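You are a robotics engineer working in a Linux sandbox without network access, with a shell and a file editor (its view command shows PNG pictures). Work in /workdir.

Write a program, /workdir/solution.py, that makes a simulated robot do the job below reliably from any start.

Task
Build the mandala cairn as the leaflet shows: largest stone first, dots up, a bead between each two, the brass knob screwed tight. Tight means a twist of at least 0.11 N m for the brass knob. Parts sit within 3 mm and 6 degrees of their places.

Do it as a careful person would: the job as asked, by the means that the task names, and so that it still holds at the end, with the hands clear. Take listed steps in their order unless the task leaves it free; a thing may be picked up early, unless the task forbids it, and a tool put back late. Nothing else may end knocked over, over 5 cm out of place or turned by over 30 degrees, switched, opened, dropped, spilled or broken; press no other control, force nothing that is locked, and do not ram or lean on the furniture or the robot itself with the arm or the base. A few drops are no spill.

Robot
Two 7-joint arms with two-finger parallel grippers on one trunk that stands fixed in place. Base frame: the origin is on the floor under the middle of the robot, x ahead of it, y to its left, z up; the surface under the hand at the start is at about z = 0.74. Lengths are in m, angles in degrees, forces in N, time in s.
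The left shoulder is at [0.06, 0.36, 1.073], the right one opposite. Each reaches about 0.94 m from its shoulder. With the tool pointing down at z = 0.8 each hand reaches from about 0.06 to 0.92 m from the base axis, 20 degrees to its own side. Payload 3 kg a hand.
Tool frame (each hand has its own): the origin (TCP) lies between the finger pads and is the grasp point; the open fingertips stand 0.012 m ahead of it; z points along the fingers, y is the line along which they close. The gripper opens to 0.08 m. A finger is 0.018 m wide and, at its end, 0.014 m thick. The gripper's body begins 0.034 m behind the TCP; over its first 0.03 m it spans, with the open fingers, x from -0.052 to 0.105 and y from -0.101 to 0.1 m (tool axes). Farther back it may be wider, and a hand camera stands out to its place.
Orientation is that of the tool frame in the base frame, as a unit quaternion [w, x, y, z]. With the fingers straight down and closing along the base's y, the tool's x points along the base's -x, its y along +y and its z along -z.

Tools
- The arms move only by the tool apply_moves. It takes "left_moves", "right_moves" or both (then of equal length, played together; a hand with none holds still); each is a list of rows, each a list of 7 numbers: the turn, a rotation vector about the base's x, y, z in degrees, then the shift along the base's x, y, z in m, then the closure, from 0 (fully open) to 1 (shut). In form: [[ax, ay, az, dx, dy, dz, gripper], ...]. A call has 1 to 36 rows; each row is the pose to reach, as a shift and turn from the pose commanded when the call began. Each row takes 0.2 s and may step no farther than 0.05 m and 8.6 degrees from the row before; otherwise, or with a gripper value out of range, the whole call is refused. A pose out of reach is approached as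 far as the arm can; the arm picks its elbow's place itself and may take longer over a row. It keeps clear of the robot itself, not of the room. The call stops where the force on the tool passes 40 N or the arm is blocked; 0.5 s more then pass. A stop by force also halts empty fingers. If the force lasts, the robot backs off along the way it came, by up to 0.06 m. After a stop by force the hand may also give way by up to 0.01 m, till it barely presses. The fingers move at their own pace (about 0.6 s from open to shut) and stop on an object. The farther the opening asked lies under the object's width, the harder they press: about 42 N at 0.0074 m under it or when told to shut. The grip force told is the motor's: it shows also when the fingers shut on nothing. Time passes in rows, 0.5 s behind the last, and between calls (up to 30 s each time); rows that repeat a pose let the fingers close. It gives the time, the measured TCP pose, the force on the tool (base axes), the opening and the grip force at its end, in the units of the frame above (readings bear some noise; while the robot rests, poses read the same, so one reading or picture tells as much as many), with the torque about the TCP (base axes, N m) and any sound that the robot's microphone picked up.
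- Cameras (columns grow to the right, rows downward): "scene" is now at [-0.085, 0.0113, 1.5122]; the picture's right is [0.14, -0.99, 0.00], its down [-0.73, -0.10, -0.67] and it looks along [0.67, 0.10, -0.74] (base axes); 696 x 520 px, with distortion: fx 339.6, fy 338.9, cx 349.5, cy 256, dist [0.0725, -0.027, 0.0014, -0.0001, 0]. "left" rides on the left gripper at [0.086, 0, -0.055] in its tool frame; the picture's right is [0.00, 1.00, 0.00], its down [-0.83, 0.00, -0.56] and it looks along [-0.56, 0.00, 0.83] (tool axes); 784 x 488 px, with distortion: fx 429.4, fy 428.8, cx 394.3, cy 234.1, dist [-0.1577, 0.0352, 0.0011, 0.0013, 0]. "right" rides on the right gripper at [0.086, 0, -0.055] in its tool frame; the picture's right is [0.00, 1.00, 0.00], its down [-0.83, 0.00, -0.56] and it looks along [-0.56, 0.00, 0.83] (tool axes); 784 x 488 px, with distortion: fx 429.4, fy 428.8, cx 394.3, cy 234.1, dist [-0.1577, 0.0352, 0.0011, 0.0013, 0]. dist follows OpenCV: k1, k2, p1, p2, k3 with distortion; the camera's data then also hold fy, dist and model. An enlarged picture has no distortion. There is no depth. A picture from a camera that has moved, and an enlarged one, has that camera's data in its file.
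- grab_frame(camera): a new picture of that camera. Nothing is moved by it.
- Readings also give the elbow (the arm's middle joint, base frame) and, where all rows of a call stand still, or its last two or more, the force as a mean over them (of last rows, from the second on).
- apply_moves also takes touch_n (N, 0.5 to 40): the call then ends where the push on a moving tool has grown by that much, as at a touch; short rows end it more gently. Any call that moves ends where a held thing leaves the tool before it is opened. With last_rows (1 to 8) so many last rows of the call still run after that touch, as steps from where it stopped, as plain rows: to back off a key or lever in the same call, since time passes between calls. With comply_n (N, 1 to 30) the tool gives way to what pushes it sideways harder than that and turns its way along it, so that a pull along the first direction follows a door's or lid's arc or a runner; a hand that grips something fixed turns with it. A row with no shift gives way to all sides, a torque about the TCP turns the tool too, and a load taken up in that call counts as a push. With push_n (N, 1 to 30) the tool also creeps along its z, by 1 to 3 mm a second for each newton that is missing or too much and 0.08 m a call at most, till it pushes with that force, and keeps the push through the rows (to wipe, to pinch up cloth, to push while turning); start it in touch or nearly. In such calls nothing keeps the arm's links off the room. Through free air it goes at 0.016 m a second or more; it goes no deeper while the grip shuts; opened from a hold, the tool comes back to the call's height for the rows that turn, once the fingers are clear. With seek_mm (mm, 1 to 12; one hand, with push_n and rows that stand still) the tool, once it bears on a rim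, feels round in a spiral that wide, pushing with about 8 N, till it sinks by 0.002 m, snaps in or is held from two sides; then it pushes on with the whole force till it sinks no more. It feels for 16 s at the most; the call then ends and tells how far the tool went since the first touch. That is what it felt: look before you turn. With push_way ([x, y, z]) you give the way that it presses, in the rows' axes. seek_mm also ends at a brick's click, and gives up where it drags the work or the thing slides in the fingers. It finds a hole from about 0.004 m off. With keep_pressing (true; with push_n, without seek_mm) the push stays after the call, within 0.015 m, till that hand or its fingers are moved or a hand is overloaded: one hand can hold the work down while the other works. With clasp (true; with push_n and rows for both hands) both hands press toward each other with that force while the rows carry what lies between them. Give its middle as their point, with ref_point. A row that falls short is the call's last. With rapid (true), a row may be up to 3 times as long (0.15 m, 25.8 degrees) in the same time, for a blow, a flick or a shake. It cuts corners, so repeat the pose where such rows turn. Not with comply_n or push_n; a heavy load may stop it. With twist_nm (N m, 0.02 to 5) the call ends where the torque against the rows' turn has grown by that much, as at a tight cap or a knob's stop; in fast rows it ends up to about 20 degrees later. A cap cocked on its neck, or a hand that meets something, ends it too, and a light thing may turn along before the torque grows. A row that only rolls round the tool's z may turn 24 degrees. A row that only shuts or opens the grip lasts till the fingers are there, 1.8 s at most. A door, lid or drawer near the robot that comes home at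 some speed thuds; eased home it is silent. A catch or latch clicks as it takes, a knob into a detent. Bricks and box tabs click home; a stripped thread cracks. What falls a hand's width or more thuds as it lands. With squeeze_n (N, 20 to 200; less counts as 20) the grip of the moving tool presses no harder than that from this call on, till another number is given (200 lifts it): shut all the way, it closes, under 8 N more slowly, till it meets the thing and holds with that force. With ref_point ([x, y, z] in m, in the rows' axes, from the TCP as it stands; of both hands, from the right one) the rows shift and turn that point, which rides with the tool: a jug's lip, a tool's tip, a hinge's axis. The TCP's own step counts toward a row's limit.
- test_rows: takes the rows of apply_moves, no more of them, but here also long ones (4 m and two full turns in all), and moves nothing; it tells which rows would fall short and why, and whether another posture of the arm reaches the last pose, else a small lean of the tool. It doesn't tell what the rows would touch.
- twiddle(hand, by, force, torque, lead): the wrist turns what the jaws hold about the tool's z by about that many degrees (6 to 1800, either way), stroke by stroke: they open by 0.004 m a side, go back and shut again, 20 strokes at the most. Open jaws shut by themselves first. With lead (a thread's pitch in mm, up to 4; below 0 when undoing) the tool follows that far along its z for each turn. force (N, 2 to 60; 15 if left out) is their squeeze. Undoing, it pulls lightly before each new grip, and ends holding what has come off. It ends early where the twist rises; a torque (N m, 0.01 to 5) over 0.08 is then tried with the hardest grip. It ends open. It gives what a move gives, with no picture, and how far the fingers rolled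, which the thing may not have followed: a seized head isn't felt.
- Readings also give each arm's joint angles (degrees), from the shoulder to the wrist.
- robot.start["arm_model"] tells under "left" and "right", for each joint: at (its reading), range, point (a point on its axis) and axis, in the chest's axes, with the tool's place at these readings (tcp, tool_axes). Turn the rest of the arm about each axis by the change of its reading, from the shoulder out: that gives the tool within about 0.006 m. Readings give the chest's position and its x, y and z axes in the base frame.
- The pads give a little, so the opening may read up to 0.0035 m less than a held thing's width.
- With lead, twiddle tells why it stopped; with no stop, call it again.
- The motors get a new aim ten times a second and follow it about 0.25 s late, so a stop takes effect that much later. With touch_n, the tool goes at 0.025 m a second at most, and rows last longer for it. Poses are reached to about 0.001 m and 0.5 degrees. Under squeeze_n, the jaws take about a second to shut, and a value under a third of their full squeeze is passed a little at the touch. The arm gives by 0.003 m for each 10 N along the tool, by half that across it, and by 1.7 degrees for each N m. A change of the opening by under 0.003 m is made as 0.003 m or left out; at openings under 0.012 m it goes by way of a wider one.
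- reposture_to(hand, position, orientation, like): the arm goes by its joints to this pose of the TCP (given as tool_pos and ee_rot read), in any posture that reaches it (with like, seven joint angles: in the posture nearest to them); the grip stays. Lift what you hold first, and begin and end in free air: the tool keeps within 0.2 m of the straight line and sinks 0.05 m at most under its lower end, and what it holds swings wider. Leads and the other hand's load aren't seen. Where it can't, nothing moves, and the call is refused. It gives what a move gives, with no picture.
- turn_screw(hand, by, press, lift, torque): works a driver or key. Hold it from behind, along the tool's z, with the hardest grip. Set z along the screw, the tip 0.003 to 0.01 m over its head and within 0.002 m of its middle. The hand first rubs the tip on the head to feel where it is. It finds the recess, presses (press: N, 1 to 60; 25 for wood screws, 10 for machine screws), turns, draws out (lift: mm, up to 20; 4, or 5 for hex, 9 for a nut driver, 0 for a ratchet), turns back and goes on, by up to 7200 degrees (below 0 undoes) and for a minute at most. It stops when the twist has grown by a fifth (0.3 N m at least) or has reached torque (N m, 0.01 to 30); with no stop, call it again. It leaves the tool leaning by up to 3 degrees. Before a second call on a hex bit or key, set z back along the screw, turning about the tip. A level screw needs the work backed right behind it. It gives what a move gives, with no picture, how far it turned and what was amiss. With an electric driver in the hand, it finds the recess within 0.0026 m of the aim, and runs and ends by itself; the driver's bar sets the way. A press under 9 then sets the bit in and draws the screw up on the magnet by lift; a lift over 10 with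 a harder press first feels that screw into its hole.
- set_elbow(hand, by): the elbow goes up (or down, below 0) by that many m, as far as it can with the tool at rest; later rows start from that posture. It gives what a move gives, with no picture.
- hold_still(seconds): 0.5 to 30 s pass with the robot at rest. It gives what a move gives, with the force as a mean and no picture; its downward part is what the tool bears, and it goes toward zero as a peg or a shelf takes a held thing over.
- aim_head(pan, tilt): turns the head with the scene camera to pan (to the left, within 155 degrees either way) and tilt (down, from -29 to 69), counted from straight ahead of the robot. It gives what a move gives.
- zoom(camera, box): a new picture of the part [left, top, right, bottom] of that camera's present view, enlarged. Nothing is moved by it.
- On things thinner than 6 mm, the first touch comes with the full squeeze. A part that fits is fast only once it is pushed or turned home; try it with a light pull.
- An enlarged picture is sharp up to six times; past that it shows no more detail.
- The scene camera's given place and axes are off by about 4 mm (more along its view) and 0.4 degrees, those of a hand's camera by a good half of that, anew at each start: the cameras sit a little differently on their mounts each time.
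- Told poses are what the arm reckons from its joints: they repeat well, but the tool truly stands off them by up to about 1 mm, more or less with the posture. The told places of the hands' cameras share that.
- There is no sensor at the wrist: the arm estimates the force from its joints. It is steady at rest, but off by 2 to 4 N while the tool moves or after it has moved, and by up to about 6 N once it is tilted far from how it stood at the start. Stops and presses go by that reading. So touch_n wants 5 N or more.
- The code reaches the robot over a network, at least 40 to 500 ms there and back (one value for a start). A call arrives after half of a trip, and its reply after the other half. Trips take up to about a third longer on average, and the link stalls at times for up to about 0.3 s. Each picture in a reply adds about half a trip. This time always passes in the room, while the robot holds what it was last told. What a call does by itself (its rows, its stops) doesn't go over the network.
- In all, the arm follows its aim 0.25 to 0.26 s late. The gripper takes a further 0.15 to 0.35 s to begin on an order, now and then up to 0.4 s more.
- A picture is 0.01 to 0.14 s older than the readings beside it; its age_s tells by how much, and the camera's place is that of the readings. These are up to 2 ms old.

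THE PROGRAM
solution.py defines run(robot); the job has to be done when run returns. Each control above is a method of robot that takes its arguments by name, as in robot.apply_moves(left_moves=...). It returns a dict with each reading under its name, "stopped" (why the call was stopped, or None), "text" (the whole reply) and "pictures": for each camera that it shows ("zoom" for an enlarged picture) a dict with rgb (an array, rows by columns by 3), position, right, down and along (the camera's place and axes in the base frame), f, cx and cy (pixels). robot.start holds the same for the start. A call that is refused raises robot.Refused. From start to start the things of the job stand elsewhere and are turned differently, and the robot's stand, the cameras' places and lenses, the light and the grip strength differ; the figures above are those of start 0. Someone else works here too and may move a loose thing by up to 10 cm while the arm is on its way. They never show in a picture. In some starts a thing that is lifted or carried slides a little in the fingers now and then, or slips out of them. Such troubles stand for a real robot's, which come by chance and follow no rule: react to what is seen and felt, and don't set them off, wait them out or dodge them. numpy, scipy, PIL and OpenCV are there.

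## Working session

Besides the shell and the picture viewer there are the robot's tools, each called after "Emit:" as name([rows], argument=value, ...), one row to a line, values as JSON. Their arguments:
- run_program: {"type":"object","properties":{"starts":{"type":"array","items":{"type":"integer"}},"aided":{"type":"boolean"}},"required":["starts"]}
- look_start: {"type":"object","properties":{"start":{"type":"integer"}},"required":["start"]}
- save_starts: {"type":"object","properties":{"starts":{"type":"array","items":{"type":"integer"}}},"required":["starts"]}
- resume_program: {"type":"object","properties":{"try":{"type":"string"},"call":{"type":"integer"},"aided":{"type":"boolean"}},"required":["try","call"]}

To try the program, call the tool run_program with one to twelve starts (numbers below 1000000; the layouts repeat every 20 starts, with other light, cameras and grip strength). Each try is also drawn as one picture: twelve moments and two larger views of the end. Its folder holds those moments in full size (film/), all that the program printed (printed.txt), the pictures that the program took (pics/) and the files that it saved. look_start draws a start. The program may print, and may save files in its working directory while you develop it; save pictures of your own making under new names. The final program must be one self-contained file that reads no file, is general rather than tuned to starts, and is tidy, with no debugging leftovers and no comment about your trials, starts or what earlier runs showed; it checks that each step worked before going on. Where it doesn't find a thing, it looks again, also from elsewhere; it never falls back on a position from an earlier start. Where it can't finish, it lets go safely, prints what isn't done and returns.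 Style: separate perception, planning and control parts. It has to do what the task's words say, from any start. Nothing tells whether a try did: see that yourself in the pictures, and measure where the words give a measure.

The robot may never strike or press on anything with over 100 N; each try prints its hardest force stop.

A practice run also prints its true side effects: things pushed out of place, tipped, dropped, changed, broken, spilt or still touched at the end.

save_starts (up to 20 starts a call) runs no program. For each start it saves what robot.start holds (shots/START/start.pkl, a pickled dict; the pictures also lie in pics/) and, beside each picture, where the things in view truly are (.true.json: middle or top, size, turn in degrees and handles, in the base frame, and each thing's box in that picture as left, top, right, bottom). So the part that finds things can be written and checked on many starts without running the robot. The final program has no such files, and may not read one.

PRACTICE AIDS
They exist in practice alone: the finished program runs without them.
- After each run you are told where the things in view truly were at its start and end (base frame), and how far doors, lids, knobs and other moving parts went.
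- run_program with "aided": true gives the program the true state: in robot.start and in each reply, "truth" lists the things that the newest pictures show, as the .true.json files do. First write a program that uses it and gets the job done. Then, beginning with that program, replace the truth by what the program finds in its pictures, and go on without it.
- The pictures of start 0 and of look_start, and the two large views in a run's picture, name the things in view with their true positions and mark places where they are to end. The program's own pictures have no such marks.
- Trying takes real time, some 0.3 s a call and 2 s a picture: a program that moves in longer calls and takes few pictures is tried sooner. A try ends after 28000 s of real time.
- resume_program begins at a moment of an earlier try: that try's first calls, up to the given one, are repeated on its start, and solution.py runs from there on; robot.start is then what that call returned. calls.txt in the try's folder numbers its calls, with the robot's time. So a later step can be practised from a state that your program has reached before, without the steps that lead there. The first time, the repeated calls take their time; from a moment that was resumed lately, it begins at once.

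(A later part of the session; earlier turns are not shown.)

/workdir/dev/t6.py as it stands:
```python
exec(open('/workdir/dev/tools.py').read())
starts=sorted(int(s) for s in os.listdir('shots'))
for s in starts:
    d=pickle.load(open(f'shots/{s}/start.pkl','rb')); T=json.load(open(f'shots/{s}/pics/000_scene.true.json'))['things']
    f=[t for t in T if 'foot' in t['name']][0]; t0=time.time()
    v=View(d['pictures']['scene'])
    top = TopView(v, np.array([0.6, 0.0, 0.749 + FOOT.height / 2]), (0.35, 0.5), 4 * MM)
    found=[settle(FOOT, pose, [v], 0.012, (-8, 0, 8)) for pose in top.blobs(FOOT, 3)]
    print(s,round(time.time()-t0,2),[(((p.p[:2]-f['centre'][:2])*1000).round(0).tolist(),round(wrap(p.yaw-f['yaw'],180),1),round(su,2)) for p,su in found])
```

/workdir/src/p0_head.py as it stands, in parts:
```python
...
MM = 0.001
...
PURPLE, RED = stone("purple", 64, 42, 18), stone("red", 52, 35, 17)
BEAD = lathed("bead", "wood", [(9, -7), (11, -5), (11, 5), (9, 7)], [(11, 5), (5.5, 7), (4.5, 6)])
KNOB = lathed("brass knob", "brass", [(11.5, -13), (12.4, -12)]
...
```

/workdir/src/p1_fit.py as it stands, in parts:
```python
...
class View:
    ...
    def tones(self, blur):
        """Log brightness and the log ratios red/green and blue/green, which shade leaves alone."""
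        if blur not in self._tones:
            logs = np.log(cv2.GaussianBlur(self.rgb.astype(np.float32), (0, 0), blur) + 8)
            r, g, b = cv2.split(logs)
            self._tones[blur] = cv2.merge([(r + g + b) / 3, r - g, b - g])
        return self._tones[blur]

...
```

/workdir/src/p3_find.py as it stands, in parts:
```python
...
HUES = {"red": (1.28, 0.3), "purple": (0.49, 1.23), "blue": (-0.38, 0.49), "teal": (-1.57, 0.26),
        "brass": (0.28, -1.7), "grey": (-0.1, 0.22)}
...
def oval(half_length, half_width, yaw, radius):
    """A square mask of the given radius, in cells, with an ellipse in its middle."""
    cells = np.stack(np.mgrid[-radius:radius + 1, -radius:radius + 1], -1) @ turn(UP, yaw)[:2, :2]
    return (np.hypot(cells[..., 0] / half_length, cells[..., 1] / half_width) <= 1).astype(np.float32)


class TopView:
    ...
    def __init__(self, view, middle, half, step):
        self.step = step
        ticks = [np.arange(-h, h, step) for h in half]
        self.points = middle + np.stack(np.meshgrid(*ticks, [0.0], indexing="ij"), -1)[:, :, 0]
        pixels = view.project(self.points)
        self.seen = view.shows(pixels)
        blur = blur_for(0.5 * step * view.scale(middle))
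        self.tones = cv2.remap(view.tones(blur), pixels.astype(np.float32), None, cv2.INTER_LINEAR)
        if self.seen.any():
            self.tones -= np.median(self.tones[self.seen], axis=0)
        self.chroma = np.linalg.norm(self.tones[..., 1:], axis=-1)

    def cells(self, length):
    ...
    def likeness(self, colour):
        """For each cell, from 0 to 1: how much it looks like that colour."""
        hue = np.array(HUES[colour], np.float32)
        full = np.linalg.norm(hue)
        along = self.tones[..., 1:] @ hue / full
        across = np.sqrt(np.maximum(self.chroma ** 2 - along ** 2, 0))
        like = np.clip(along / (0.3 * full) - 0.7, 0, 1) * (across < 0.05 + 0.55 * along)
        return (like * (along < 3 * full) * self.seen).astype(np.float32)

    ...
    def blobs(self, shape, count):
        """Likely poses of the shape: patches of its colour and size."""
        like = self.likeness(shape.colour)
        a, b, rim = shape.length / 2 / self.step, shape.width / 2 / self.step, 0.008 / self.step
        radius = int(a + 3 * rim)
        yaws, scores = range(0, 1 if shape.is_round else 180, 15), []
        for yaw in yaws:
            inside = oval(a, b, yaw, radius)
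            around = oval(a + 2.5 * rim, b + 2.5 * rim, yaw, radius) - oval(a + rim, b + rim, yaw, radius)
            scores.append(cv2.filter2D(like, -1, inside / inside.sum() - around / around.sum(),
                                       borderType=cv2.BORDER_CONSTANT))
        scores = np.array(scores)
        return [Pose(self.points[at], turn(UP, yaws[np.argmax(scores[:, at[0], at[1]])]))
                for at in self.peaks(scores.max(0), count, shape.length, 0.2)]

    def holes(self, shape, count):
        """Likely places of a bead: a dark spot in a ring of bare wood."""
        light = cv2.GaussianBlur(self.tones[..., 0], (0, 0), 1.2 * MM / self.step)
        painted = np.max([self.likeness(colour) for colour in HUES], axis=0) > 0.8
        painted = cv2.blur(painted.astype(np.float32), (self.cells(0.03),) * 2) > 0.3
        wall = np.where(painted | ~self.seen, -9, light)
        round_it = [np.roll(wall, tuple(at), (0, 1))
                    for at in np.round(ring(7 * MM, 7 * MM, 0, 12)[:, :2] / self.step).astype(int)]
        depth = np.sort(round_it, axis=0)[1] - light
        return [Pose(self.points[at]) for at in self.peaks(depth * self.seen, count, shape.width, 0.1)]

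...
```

```bash
cd /workdir; sed -i 's/\[(11, 5), (5.5, 7), (4.5, 6)\])/[(9, 7), (5.5, 7), (4.5, 6)])/' src/p0_head.py; python3 - <<'E'
s=open('src/p3_find.py').read()
s=s.replace('''        self.chroma = np.linalg.norm(self.tones[..., 1:], axis=-1)
''','''        self.chroma = cv2.GaussianBlur(self.tones[..., 1:] * self.seen[..., None], (0, 0), 4 * MM / step)
''')
s=s.replace('''        hue = np.array(HUES[colour], np.float32)
        full = np.linalg.norm(hue)
        along = self.tones[..., 1:] @ hue / full
        across = np.sqrt(np.maximum(self.chroma ** 2 - along ** 2, 0))
        like = np.clip(along / (0.3 * full) - 0.7, 0, 1) * (across < 0.05 + 0.55 * along)
''','''        red, blue = HUES[colour]
        full = np.hypot(red, blue)
        along, across = self.chroma @ (red, blue) / full, self.chroma @ (-blue, red) / full
        like = np.clip(along / (0.25 * full) - 0.8, 0, 1) * (np.abs(across) < 0.05 + 0.4 * along)
''').replace("count, shape.width, 0.1)","count, shape.width, 0.3)")
open('src/p3_find.py','w').write(s)
E
python3 dev/t7.py; sed -i 's/^    v=View/    PK=[];v=View/; s/round(su,2)) for p,su in found/round(su,2),round(pk,2)) for (p,su),pk in zip(found,PK)/' dev/t6.py; python3 dev/t6.py | cut -c1-150
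```

```text
blue 34 support [0.89 0.91 0.98] err [1.3 2.4 2.7] yaw [0.6 3.9] t 0.11 peak [0.2  0.23 0.99] worst [(0.89, '222l'), (0.91, '10l'), (0.92, '0l'), (0.93, '3l')]
   miss None
   bad 135 [(0.64, 0.45, '45_lowr', [38.0, -283.0]), (0.63, 0.47, '165_lowr', [38.0, -283.0]), (0.58, 0.41, '17r', [30.0, -280.0]), (0.57, 0.49, '65_lowr', [37.0, -285.0]), (0.57, 0.43, '4r', [31.0, -278.0])] 
      bypeak [(0.32, 0.66, '4_highr', [19.0, -21.0]), (0.39, 0.66, '6_highr', [14.0, -24.0]), (0.48, 0.65, '17r', [-0.0, -36.0]), (0.37, 0.64, '7_highr', [13.0, -23.0]), (0.4, 0.63, '5r', [6.0, -32.0])]
purple 48 support [0.75 0.87 0.99] err [1.1 2.4 3. ] yaw [0.7 2. ] t 0.06 peak [0.72 0.75 0.81] worst [(0.75, '44_lowl'), (0.76, '24_lowl'), (0.87, '64_lowl'), (0.88, '74_lowl')]
   miss None
   bad 0 [] 
      bypeak []
bead 120 support [0.44 0.52 0.7 ] err [1.2 2.8 3.6] yaw [0. 0.] t 0.05 peak [0.86 1.   1.43] worst [(0.44, '343l'), (0.48, '827l'), (0.5, '10l'), (0.51, '222l')]
   miss None
   bad 16 [(0.68, 1.41, '948r', [-58.0, -191.0]), (0.65, 1.02, '7r', [-58.0, -190.0]), (0.64, 1.35, '4r', [-56.0, -188.0]), (0.62, 1.62, '222r', [-47.0, -169.0]), (0.6, 0.52, '0r', [-58.0, -190.0])] 
      bypeak [(0.58, 1.71, '17r', [-59.0, -189.0]), (0.58, 1.7, '11r', [-40.0, -206.0]), (0.49, 1.68, '19r', [-57.0, -191.0]), (0.56, 1.67, '18r', [-58.0, -190.0]), (0.62, 1.62, '222r', [-47.0, -169.0])]
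teal 47 support [0.74 0.78 0.91] err [1.3 2.8 2.9] yaw [0.7 2.4] t 0.06 peak [0.25 0.29 0.38] worst [(0.74, '2r'), (0.77, '165_lowr'), (0.78, '222r'), (0.8, '8r')]
   miss None
   bad 0 [] 
      bypeak []
red 43 support [0.58 0.82 0.97] err [1.5 2.7 3. ] yaw [ 1.2 11.7] t 0.06 peak [0.39 0.55 0.66] worst [(0.58, '222r'), (0.76, '585r'), (0.82, '65_lowr'), (0.83, '165_lowr')]
   miss None
   bad 1 [(0.61, 0.39, '17r', [-52.0, -194.0])] 
      bypeak [(0.61, 0.39, '17r', [-52.0, -194.0])]
knob 41 support [0.54 0.74 0.91] err [1.1 2.3 3.4] yaw [0. 0.] t 0.02 peak [0.55 0.56 0.66] worst [(0.54, '585r'), (0.64, '9r'), (0.74, '12r'), (0.81, '5r')]
   miss None
   bad 0 [] 
      bypeak []
0 0.12 [([3.0, 2.0], 0.2, 1.0, 0.98), ([-300.0, 327.0], -4.1, 0.52, 0.75), ([-303.0, -553.0], 25.6, 0.44, 0.74)]
1 0.11 [([-2.0, 0.0], -0.2, 1.0, 0.97), ([-302.0, 398.0], -10.0, 0.54, 0.62), ([289.0, -439.0], -7.8, 0.68, 0.61)]
2 0.11 [([2.0, 6.0], 0.2, 1.0, 0.98), ([343.0, 418.0], -7.5, 0.37, 0.57), ([-296.0, 396.0], 6.3, 0.5, 0.53)]
3 0.12 [([-8.0, 4.0], 0.0, 1.0, 0.98), ([-312.0, 364.0], -10.0, 0.44, 0.68), ([286.0, -365.0], 67.0, 0.58, 0.59)]
4 0.11 [([-1.0, -0.0], -1.0, 0.89, 0.99), ([250.0, 319.0], 0.1, 0.48, 0.66), ([-382.0, -470.0], 19.7, 0.44, 0.62)]
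5 0.12 [([-1.0, -3.0], -1.6, 0.91, 0.98), ([-299.0, 474.0], -9.4, 0.56, 0.64), ([268.0, -255.0], 82.2, 0.59, 0.51)]
6 0.13 [([-3.0, -3.0], 0.2, 0.97, 0.98), ([-434.0, -403.0], 15.8, 0.31, 0.66), ([208.0, 39.0], 7.3, 0.58, 0.6)]
7 0.12 [([3.0, -5.0], -0.2, 1.0, 0.98), ([-380.0, -465.0], 36.1, 0.37, 0.6), ([228.0, 45.0], 88.0, 0.72, 0.58)]
8 0.13 [([2.0, 5.0], -1.3, 1.0, 0.98), ([-300.0, 505.0], 3.2, 0.54, 0.6), ([295.0, -93.0], -8.7, 0.4, 0.51)]
9 0.13 [([-7.0, 4.0], 0.0, 1.0, 0.96), ([-369.0, -465.0], 22.5, 0.27, 0.6), ([-334.0, 430.0], -79.6, 0.36, 0.58)]
10 0.14 [([6.0, 6.0], -0.7, 1.0, 0.97), ([226.0, -419.0], 75.6, 0.34, 0.62), ([234.0, -242.0], 75.5, 0.42, 0.6)]
11 0.14 [([-5.0, 4.0], -0.9, 1.0, 0.97), ([-302.0, 401.0], -4.0, 0.58, 0.64), ([267.0, -212.0], -89.5, 0.61, 0.5)]
12 0.13 [([-4.0, -0.0], -0.4, 1.0, 0.98), ([-303.0, 473.0], -9.5, 0.52, 0.61), ([283.0, 62.0], 82.5, 0.73, 0.59)]
13 0.13 [([-1.0, 9.0], 0.0, 1.0, 0.99), ([316.0, 430.0], 80.0, 0.46, 0.58), ([-298.0, 396.0], -6.1, 0.49, 0.56)]
14 0.13 [([-3.0, -7.0], -0.2, 1.0, 0.99), ([237.0, 89.0], 88.7, 0.6, 0.55), ([-332.0, 427.0], 89.4, 0.36, 0.54)]
15 0.13 [([10.0, 5.0], -0.0, 1.0, 0.98), ([-409.0, -341.0], 21.6, 0.37, 0.6), ([212.0, -113.0], 6.2, 0.56, 0.58)]
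16 0.13 [([1.0, -4.0], -1.2, 0.91, 0.99), ([454.0, -253.0], -4.7, 0.42, 0.53), ([400.0, 132.0], -80.9, 0.57, 0.49)]
17 0.12 [([-0.0, -0.0], -0.5, 0.92, 0.99), ([-305.0, 477.0], -7.3, 0.44, 0.64), ([273.0, 63.0], 77.7, 0.62, 0.57)]
18 0.14 [([8.0, -1.0], 0.4, 1.0, 0.96), ([-311.0, 529.0], -43.8, 0.39, 0.61), ([314.0, -342.0], -7.3, 0.49, 0.55)]
19 0.13 [([4.0, 5.0], -0.1, 0.99, 0.98), ([-332.0, 534.0], -65.7, 0.34, 0.64), ([242.0, 101.0], -13.8, 0.61, 0.57)]
101 0.17 [([-13.0, 7.0], -1.4, 0.91, 0.98), ([-308.0, 398.0], -0.1, 0.62, 0.67), ([260.0, -198.0], 83.2, 0.59, 0.51)]
222 0.14 [([-8.0, -1.0], -0.4, 1.0, 0.95), ([350.0, 411.0], -7.2, 0.38, 0.61), ([302.0, -218.0], 37.6, 0.51, 0.44)]
343 0.11 [([-3.0, 4.0], 0.1, 1.0, 0.98), ([-303.0, 365.0], -9.7, 0.46, 0.7), ([-318.0, -494.0], 19.9, 0.3, 0.55)]
464 0.11 [([1.0, 3.0], 0.3, 1.0, 0.98), ([-383.0, -457.0], 14.3, 0.22, 0.61), ([240.0, -376.0], 37.3, 0.61, 0.59)]
585 0.11 [([8.0, 10.0], -1.1, 1.0, 0.98), ([297.0, 345.0], -7.6, 0.58, 0.66), ([-298.0, 480.0], -9.8, 0.51, 0.61)]
706 0.11 [([-4.0, 2.0], -0.1, 1.0, 0.98), ([-409.0, -397.0], 6.2, 0.46, 0.65), ([207.0, 43.0], 11.0, 0.59, 0.59)]
827 0.12 [([-7.0, 8.0], -0.5, 0.96, 0.98), ([233.0, -94.0], -31.3, 0.79, 0.59), ([-376.0, -469.0], 22.2, 0.46, 0.57)]
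948 0.12 [([-4.0, 3.0], -0.0, 1.0, 0.94), ([288.0, 415.0], -19.0, 0.76, 0.61), ([-318.0, 532.0], -43.6, 0.46, 0.56)]
1069 0.14 [([-8.0, 13.0], -0.5, 1.0, 0.98), ([-372.0, -462.0], 24.6, 0.21, 0.66), ([-332.0, 434.0], -65.9, 0.44, 0.57)]
1190 0.13 [([11.0, 5.0], -0.0, 0.99, 0.97), ([249.0, 29.0], -16.9, 0.52, 0.59), ([247.0, 256.0], -25.0, 0.52, 0.57)]
```

```bash
cd /workdir; python3 - <<'E'
s=open('src/p3_find.py').read()
s=s.replace('''        self.chroma = cv2.GaussianBlur(self.tones[..., 1:] * self.seen[..., None], (0, 0), 4 * MM / step)
''','')
s=s.replace('''        along, across = self.chroma @ (red, blue) / full, self.chroma @ (-blue, red) / full
        like = np.clip(along / (0.25 * full) - 0.8, 0, 1) * (np.abs(across) < 0.05 + 0.4 * along)
''','''        along, across = (self.tones[..., 1:] @ way / full for way in ((red, blue), (-blue, red)))
        like = np.clip(along / (0.25 * full) - 0.8, 0, 1) * (np.abs(across) < 0.05 + 0.5 * along)
''').replace("inside = oval(a, b, yaw, radius)","inside = oval(a, b, yaw, radius) - oval(0.65 * a, 0.65 * b, yaw, radius)")
open('src/p3_find.py','w').write(s)
E
python3 dev/t7.py;  python3 dev/t6.py | cut -c1-100 | awk 'NR%3==0'
```

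```text
blue 41 support [0.88 0.92 0.98] err [1.2 2.2 2.7] yaw [0.6 3.9] t 0.12 peak [0.23 0.29 0.98] worst [(0.88, '222l'), (0.91, '10l'), (0.92, '0l'), (0.93, '3l')]
   miss None
   bad 130 [(0.71, 0.31, '13r', [16.0, -31.0]), (0.59, 0.45, '14r', [-4.0, -39.0]), (0.55, 0.26, '13r', [23.0, -271.0]), (0.54, 0.28, '11r', [24.0, -290.0]), (0.53, 0.54, '464l', [17.0, 41.0])] 
      bypeak [(0.48, 0.66, '4_highr', [15.0, -24.0]), (0.39, 0.65, '6_highr', [14.0, -24.0]), (0.26, 0.64, '7_highr', [9.0, -26.0]), (0.48, 0.64, '17r', [-0.0, -36.0]), (0.4, 0.63, '5r', [6.0, -32.0])]
purple 48 support [0.75 0.87 0.99] err [1.1 2.4 3. ] yaw [0.7 2. ] t 0.06 peak [0.82 0.83 0.87] worst [(0.75, '44_lowl'), (0.76, '24_lowl'), (0.87, '64_lowl'), (0.88, '74_lowl')]
   miss None
   bad 0 [] 
      bypeak []
bead 120 support [0.44 0.52 0.7 ] err [1.2 2.8 3.6] yaw [0. 0.] t 0.05 peak [0.86 1.   1.43] worst [(0.44, '343l'), (0.48, '827l'), (0.5, '10l'), (0.51, '222l')]
   miss None
   bad 0 [] 
      bypeak []
teal 47 support [0.74 0.78 0.92] err [1.3 2.8 2.9] yaw [0.7 2.4] t 0.06 peak [0.54 0.57 0.62] worst [(0.74, '165_lowr'), (0.76, '2r'), (0.78, '222r'), (0.79, '8r')]
   miss None
   bad 0 [] 
      bypeak []
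red 45 support [0.52 0.82 0.97] err [1.5 2.8 7. ] yaw [ 1.3 32.8] t 0.06 peak [0.36 0.59 0.82] worst [(0.52, '115_lowr'), (0.76, '585r'), (0.82, '65_lowr'), (0.82, '165_lowr')]
   miss None
   bad 0 [] 
      bypeak []
knob 42 support [0.54 0.75 0.91] err [1.1 2.3 3.4] yaw [0. 0.] t 0.02 peak [0.37 0.72 0.79] worst [(0.54, '585r'), (0.64, '9r'), (0.74, '12r'), (0.81, '5r')]
   miss None
   bad 0 [] 
      bypeak []
2 0.13 [([2.0, 6.0], 0.2, 1.0, 0.98), ([336.0, 418.0], -6.5, 0.44, 0.48), ([328.0, -182.0], -82.9, 0
5 0.13 [([-1.0, -3.0], -1.6, 0.91, 0.98), ([-299.0, 456.0], -9.4, 0.48, 0.63), ([261.0, -247.0], 75.
8 0.16 [([2.0, 5.0], -1.3, 1.0, 0.98), ([-300.0, 505.0], 3.2, 0.54, 0.6), ([236.0, 225.0], -84.2, 0.
11 0.12 [([-5.0, 4.0], -0.9, 1.0, 0.96), ([-302.0, 401.0], -4.0, 0.58, 0.61), ([266.0, -204.0], 83.6
14 0.14 [([-3.0, -7.0], -0.2, 1.0, 0.99), ([220.0, 159.0], -61.1, 0.67, 0.55), ([-329.0, 427.0], -87
17 0.14 [([-0.0, -0.0], -0.5, 0.92, 0.99), ([-305.0, 458.0], 0.7, 0.42, 0.61), ([265.0, 134.0], -90.
101 0.14 [([-13.0, 7.0], -1.4, 0.91, 0.97), ([-308.0, 398.0], -0.1, 0.62, 0.62), ([286.0, -187.0], -
464 0.12 [([1.0, 3.0], 0.3, 1.0, 0.98), ([240.0, -376.0], 37.3, 0.61, 0.58), ([220.0, 422.0], -11.8,
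827 0.13 [([-7.0, 8.0], -0.5, 0.96, 0.98), ([222.0, -166.0], 16.0, 0.64, 0.6), ([202.0, 129.0], -83.
1190 0.13 [([11.0, 5.0], -0.0, 0.99, 0.96), ([247.0, 256.0], -25.0, 0.52, 0.6), ([251.0, -39.0], 6.5
```

```bash
cd /workdir; grep -a "^\[(" runs/009_start0/printed.txt | cut -c1-260; sed -n '/^def run/,$p' runs/011_start0/solution.py; cut -c1-250 runs/011_start0/printed.txt; head -c 600 runs/011_start0/calls.txt; grep -n -a twiddle runs/011_start0/calls.txt | cut -c1-200;  grep -n -a twiddle runs/009_start0/calls.txt | cut -c1-200
```

```text
[('d blue', 0.787, 91.0), ('d teal', 0.82, 90.0), (' bead', 0.837, -46.0), ('d purp', 0.853, -91.0), ('d red ', 0.884, 89.0), ('knob', 0.906, 17.0), ('foot', 0.827, -90.0)]
[('d blue', 0.787, 91.0), ('d teal', 0.82, 90.0), (' bead', 0.837, -46.0), ('d purp', 0.853, -91.0), (' bead', 0.869, -172.0), ('d red ', 0.884, 88.0), ('knob', 0.905, 1.0), ('foot', 0.827, -90.0)]
[('d blue', 0.787, 91.0), ('d teal', 0.82, 90.0), (' bead', 0.837, -47.0), ('d purp', 0.853, -92.0), (' bead', 0.869, -172.0), ('d red ', 0.884, 88.0), ('knob', 0.905, -8.0), ('foot', 0.827, -90.0)]
[('d blue', 0.787, 91.0), ('d teal', 0.82, 89.0), (' bead', 0.837, -47.0), ('d purp', 0.853, -92.0), (' bead', 0.869, -173.0), ('d red ', 0.884, 87.0), ('knob', 0.905, -10.0), ('foot', 0.827, -90.0)]
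[('d blue', 0.787, 91.0), ('d teal', 0.82, 89.0), (' bead', 0.837, -47.0), ('d purp', 0.853, -92.0), (' bead', 0.869, -173.0), ('d red ', 0.884, 87.0), ('knob', 0.905, -11.0), ('foot', 0.827, -90.0)]
[('d blue', 0.787, 91.0), ('d teal', 0.82, 89.0), (' bead', 0.837, -47.0), ('d purp', 0.853, -93.0), (' bead', 0.869, -174.0), ('d red ', 0.884, 86.0), ('knob', 0.905, -12.0), ('foot', 0.827, -90.0)]
[('d blue', 0.787, 91.0), ('d teal', 0.82, 89.0), (' bead', 0.837, -48.0), ('d purp', 0.853, -93.0), (' bead', 0.869, -174.0), ('d red ', 0.884, 85.0), ('knob', 0.905, -14.0), ('foot', 0.827, -90.0)]
[('d blue', 0.787, 91.0), ('d teal', 0.82, 87.0), (' bead', 0.837, -50.0), ('d purp', 0.853, -96.0), (' bead', 0.869, -177.0), ('d red ', 0.884, 82.0), ('knob', 0.905, -18.0), ('foot', 0.827, -90.0)]
[('d blue', 0.787, 90.0), ('d teal', 0.82, 86.0), (' bead', 0.837, -51.0), ('d purp', 0.853, -98.0), (' bead', 0.869, -180.0), ('d red ', 0.884, 79.0), ('knob', 0.905, -21.0), ('foot', 0.827, -90.0)]
[('d blue', 0.787, 90.0), ('d teal', 0.82, 85.0), (' bead', 0.837, -53.0), ('d purp', 0.853, -100.0), (' bead', 0.869, 178.0), ('d red ', 0.884, 76.0), ('knob', 0.905, -24.0), ('foot', 0.827, -90.0)]
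[('d blue', 0.787, 90.0), ('d teal', 0.82, 84.0), (' bead', 0.837, -54.0), ('d purp', 0.853, -101.0), (' bead', 0.869, 176.0), ('d red ', 0.884, 74.0), ('knob', 0.905, -26.0), ('foot', 0.827, -91.0)]
def run(robot):
    b=B(robot); h='right'; b.last=robot.hold_still(seconds=0.5); b.g[h]=1-0.039/0.08
    def tr(tag):
        b.pic(h,tag=tag); return [(t['name'][8:11],t['yaw']) for t in b.truth if abs(t['centre'][1]-0.109)<0.02 and ('knob' in t['name'] or 'red' in t['name'])]
    b.rel(h,[0,0,0.0035],rv=[0,0,100],n=6)
    b.rel(h,rv=[0,0,-8],n=2); print('free',b.last[h+'_wrist_torque'][2])
    b.rel(h,rv=[0,0,-4],n=1); print('free',b.last[h+'_wrist_torque'][2])
    b.rel(h,g=1,hold=3,squeeze_n=200); print('grip',b.last[h+'_gripper_force'],b.last[h+'_wrist_torque'][2],tr('g'))
    for k in range(13):
        b.rel(h,rv=[0,0,-4],n=1); print(-4*(k+1),b.last[h+'_wrist_torque'][2],tr('s'))
    b.rel(h,g=0.5,hold=3); print('open',b.last[h+'_wrist_torque'][2],tr('o'))
    b.rel(h,rv=[0,0,-4],n=1); print('free',b.last[h+'_wrist_torque'][2])
free 0.03
free -0.01
grip 42.4 -0.01 [('red', 89.0), ('ob', 17.0)]
-4 -0.01 [('red', 89.0), ('ob', 13.0)]
-8 -0.02 [('red', 88.0), ('ob', 9.0)]
-12 0.08 [('red', 87.0), ('ob', 5.0)]
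-16 0.04 [('red', 87.0), ('ob', 1.0)]
-20 0.07 [('red', 86.0), ('ob', -3.0)]
-24 0.14 [('red', 85.0), ('ob', -7.0)]
-28 0.06 [('red', 84.0), ('ob', -11.0)]
-32 0.14 [('red', 83.0), ('ob', -12.0)]
-36 0.02 [('red', 82.0), ('ob', -13.0)]
-40 0.05 [('red', 82.0), ('ob', -13.0)]
-44 0.19 [('red', 81.0), ('ob', -13.0)]
-48 0.13 [('red', 80.0), ('ob', -16.0)]
-52 0.09 [('red', 79.0), ('ob', -19.0)]
open -0.05 [('red', 79.0), ('ob', -19.0)]
free 0.07
1 0.1 s grab_frame
2 0.4 s grab_frame
3 2.1 s apply_moves
4 3.8 s apply_moves
5 5.3 s apply_moves
6 5.5 s grab_frame
7 7.7 s apply_moves
8 7.9 s grab_frame
9 9.3 s apply_moves
10 11.6 s apply_moves
11 11.9 s zoom
12 14.1 s apply_moves
13 16.2 s apply_moves
14 17.9 s apply_moves
15 18.2 s grab_frame
16 20.4 s apply_moves
17 20.6 s grab_frame
18 22.0 s apply_moves
19 24.2 s apply_moves
20 24.4 s zoom
21 26.2 s apply_moves
22 28.3 s apply_moves
23 29.8 s apply_moves
24 30.0 s grab_frame
25 32.2 s apply_moves
26 32.4 s grab_frame
27 33.9 s apply_moves
28 36.0 s apply_moves
29 36.1 s zoom
30 38.2 s194:194 287.4 s twiddle
196:196 340.2 s twiddle
198:198 408.5 s twiddle
194:194 287.4 s twiddle
196:196 340.2 s twiddle
198:198 408.5 s twiddle
202:202 432.2 s twiddle
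204:204 446.3 s twiddle
206:206 460.0 s twiddle
208:208 473.7 s twiddle
210:210 488.2 s twiddle
212:212 502.3 s twiddle
214:214 521.5 s twiddle
216:216 540.4 s twiddle
218:218 559.6 s twiddle
220:220 577.9 s twiddle
```

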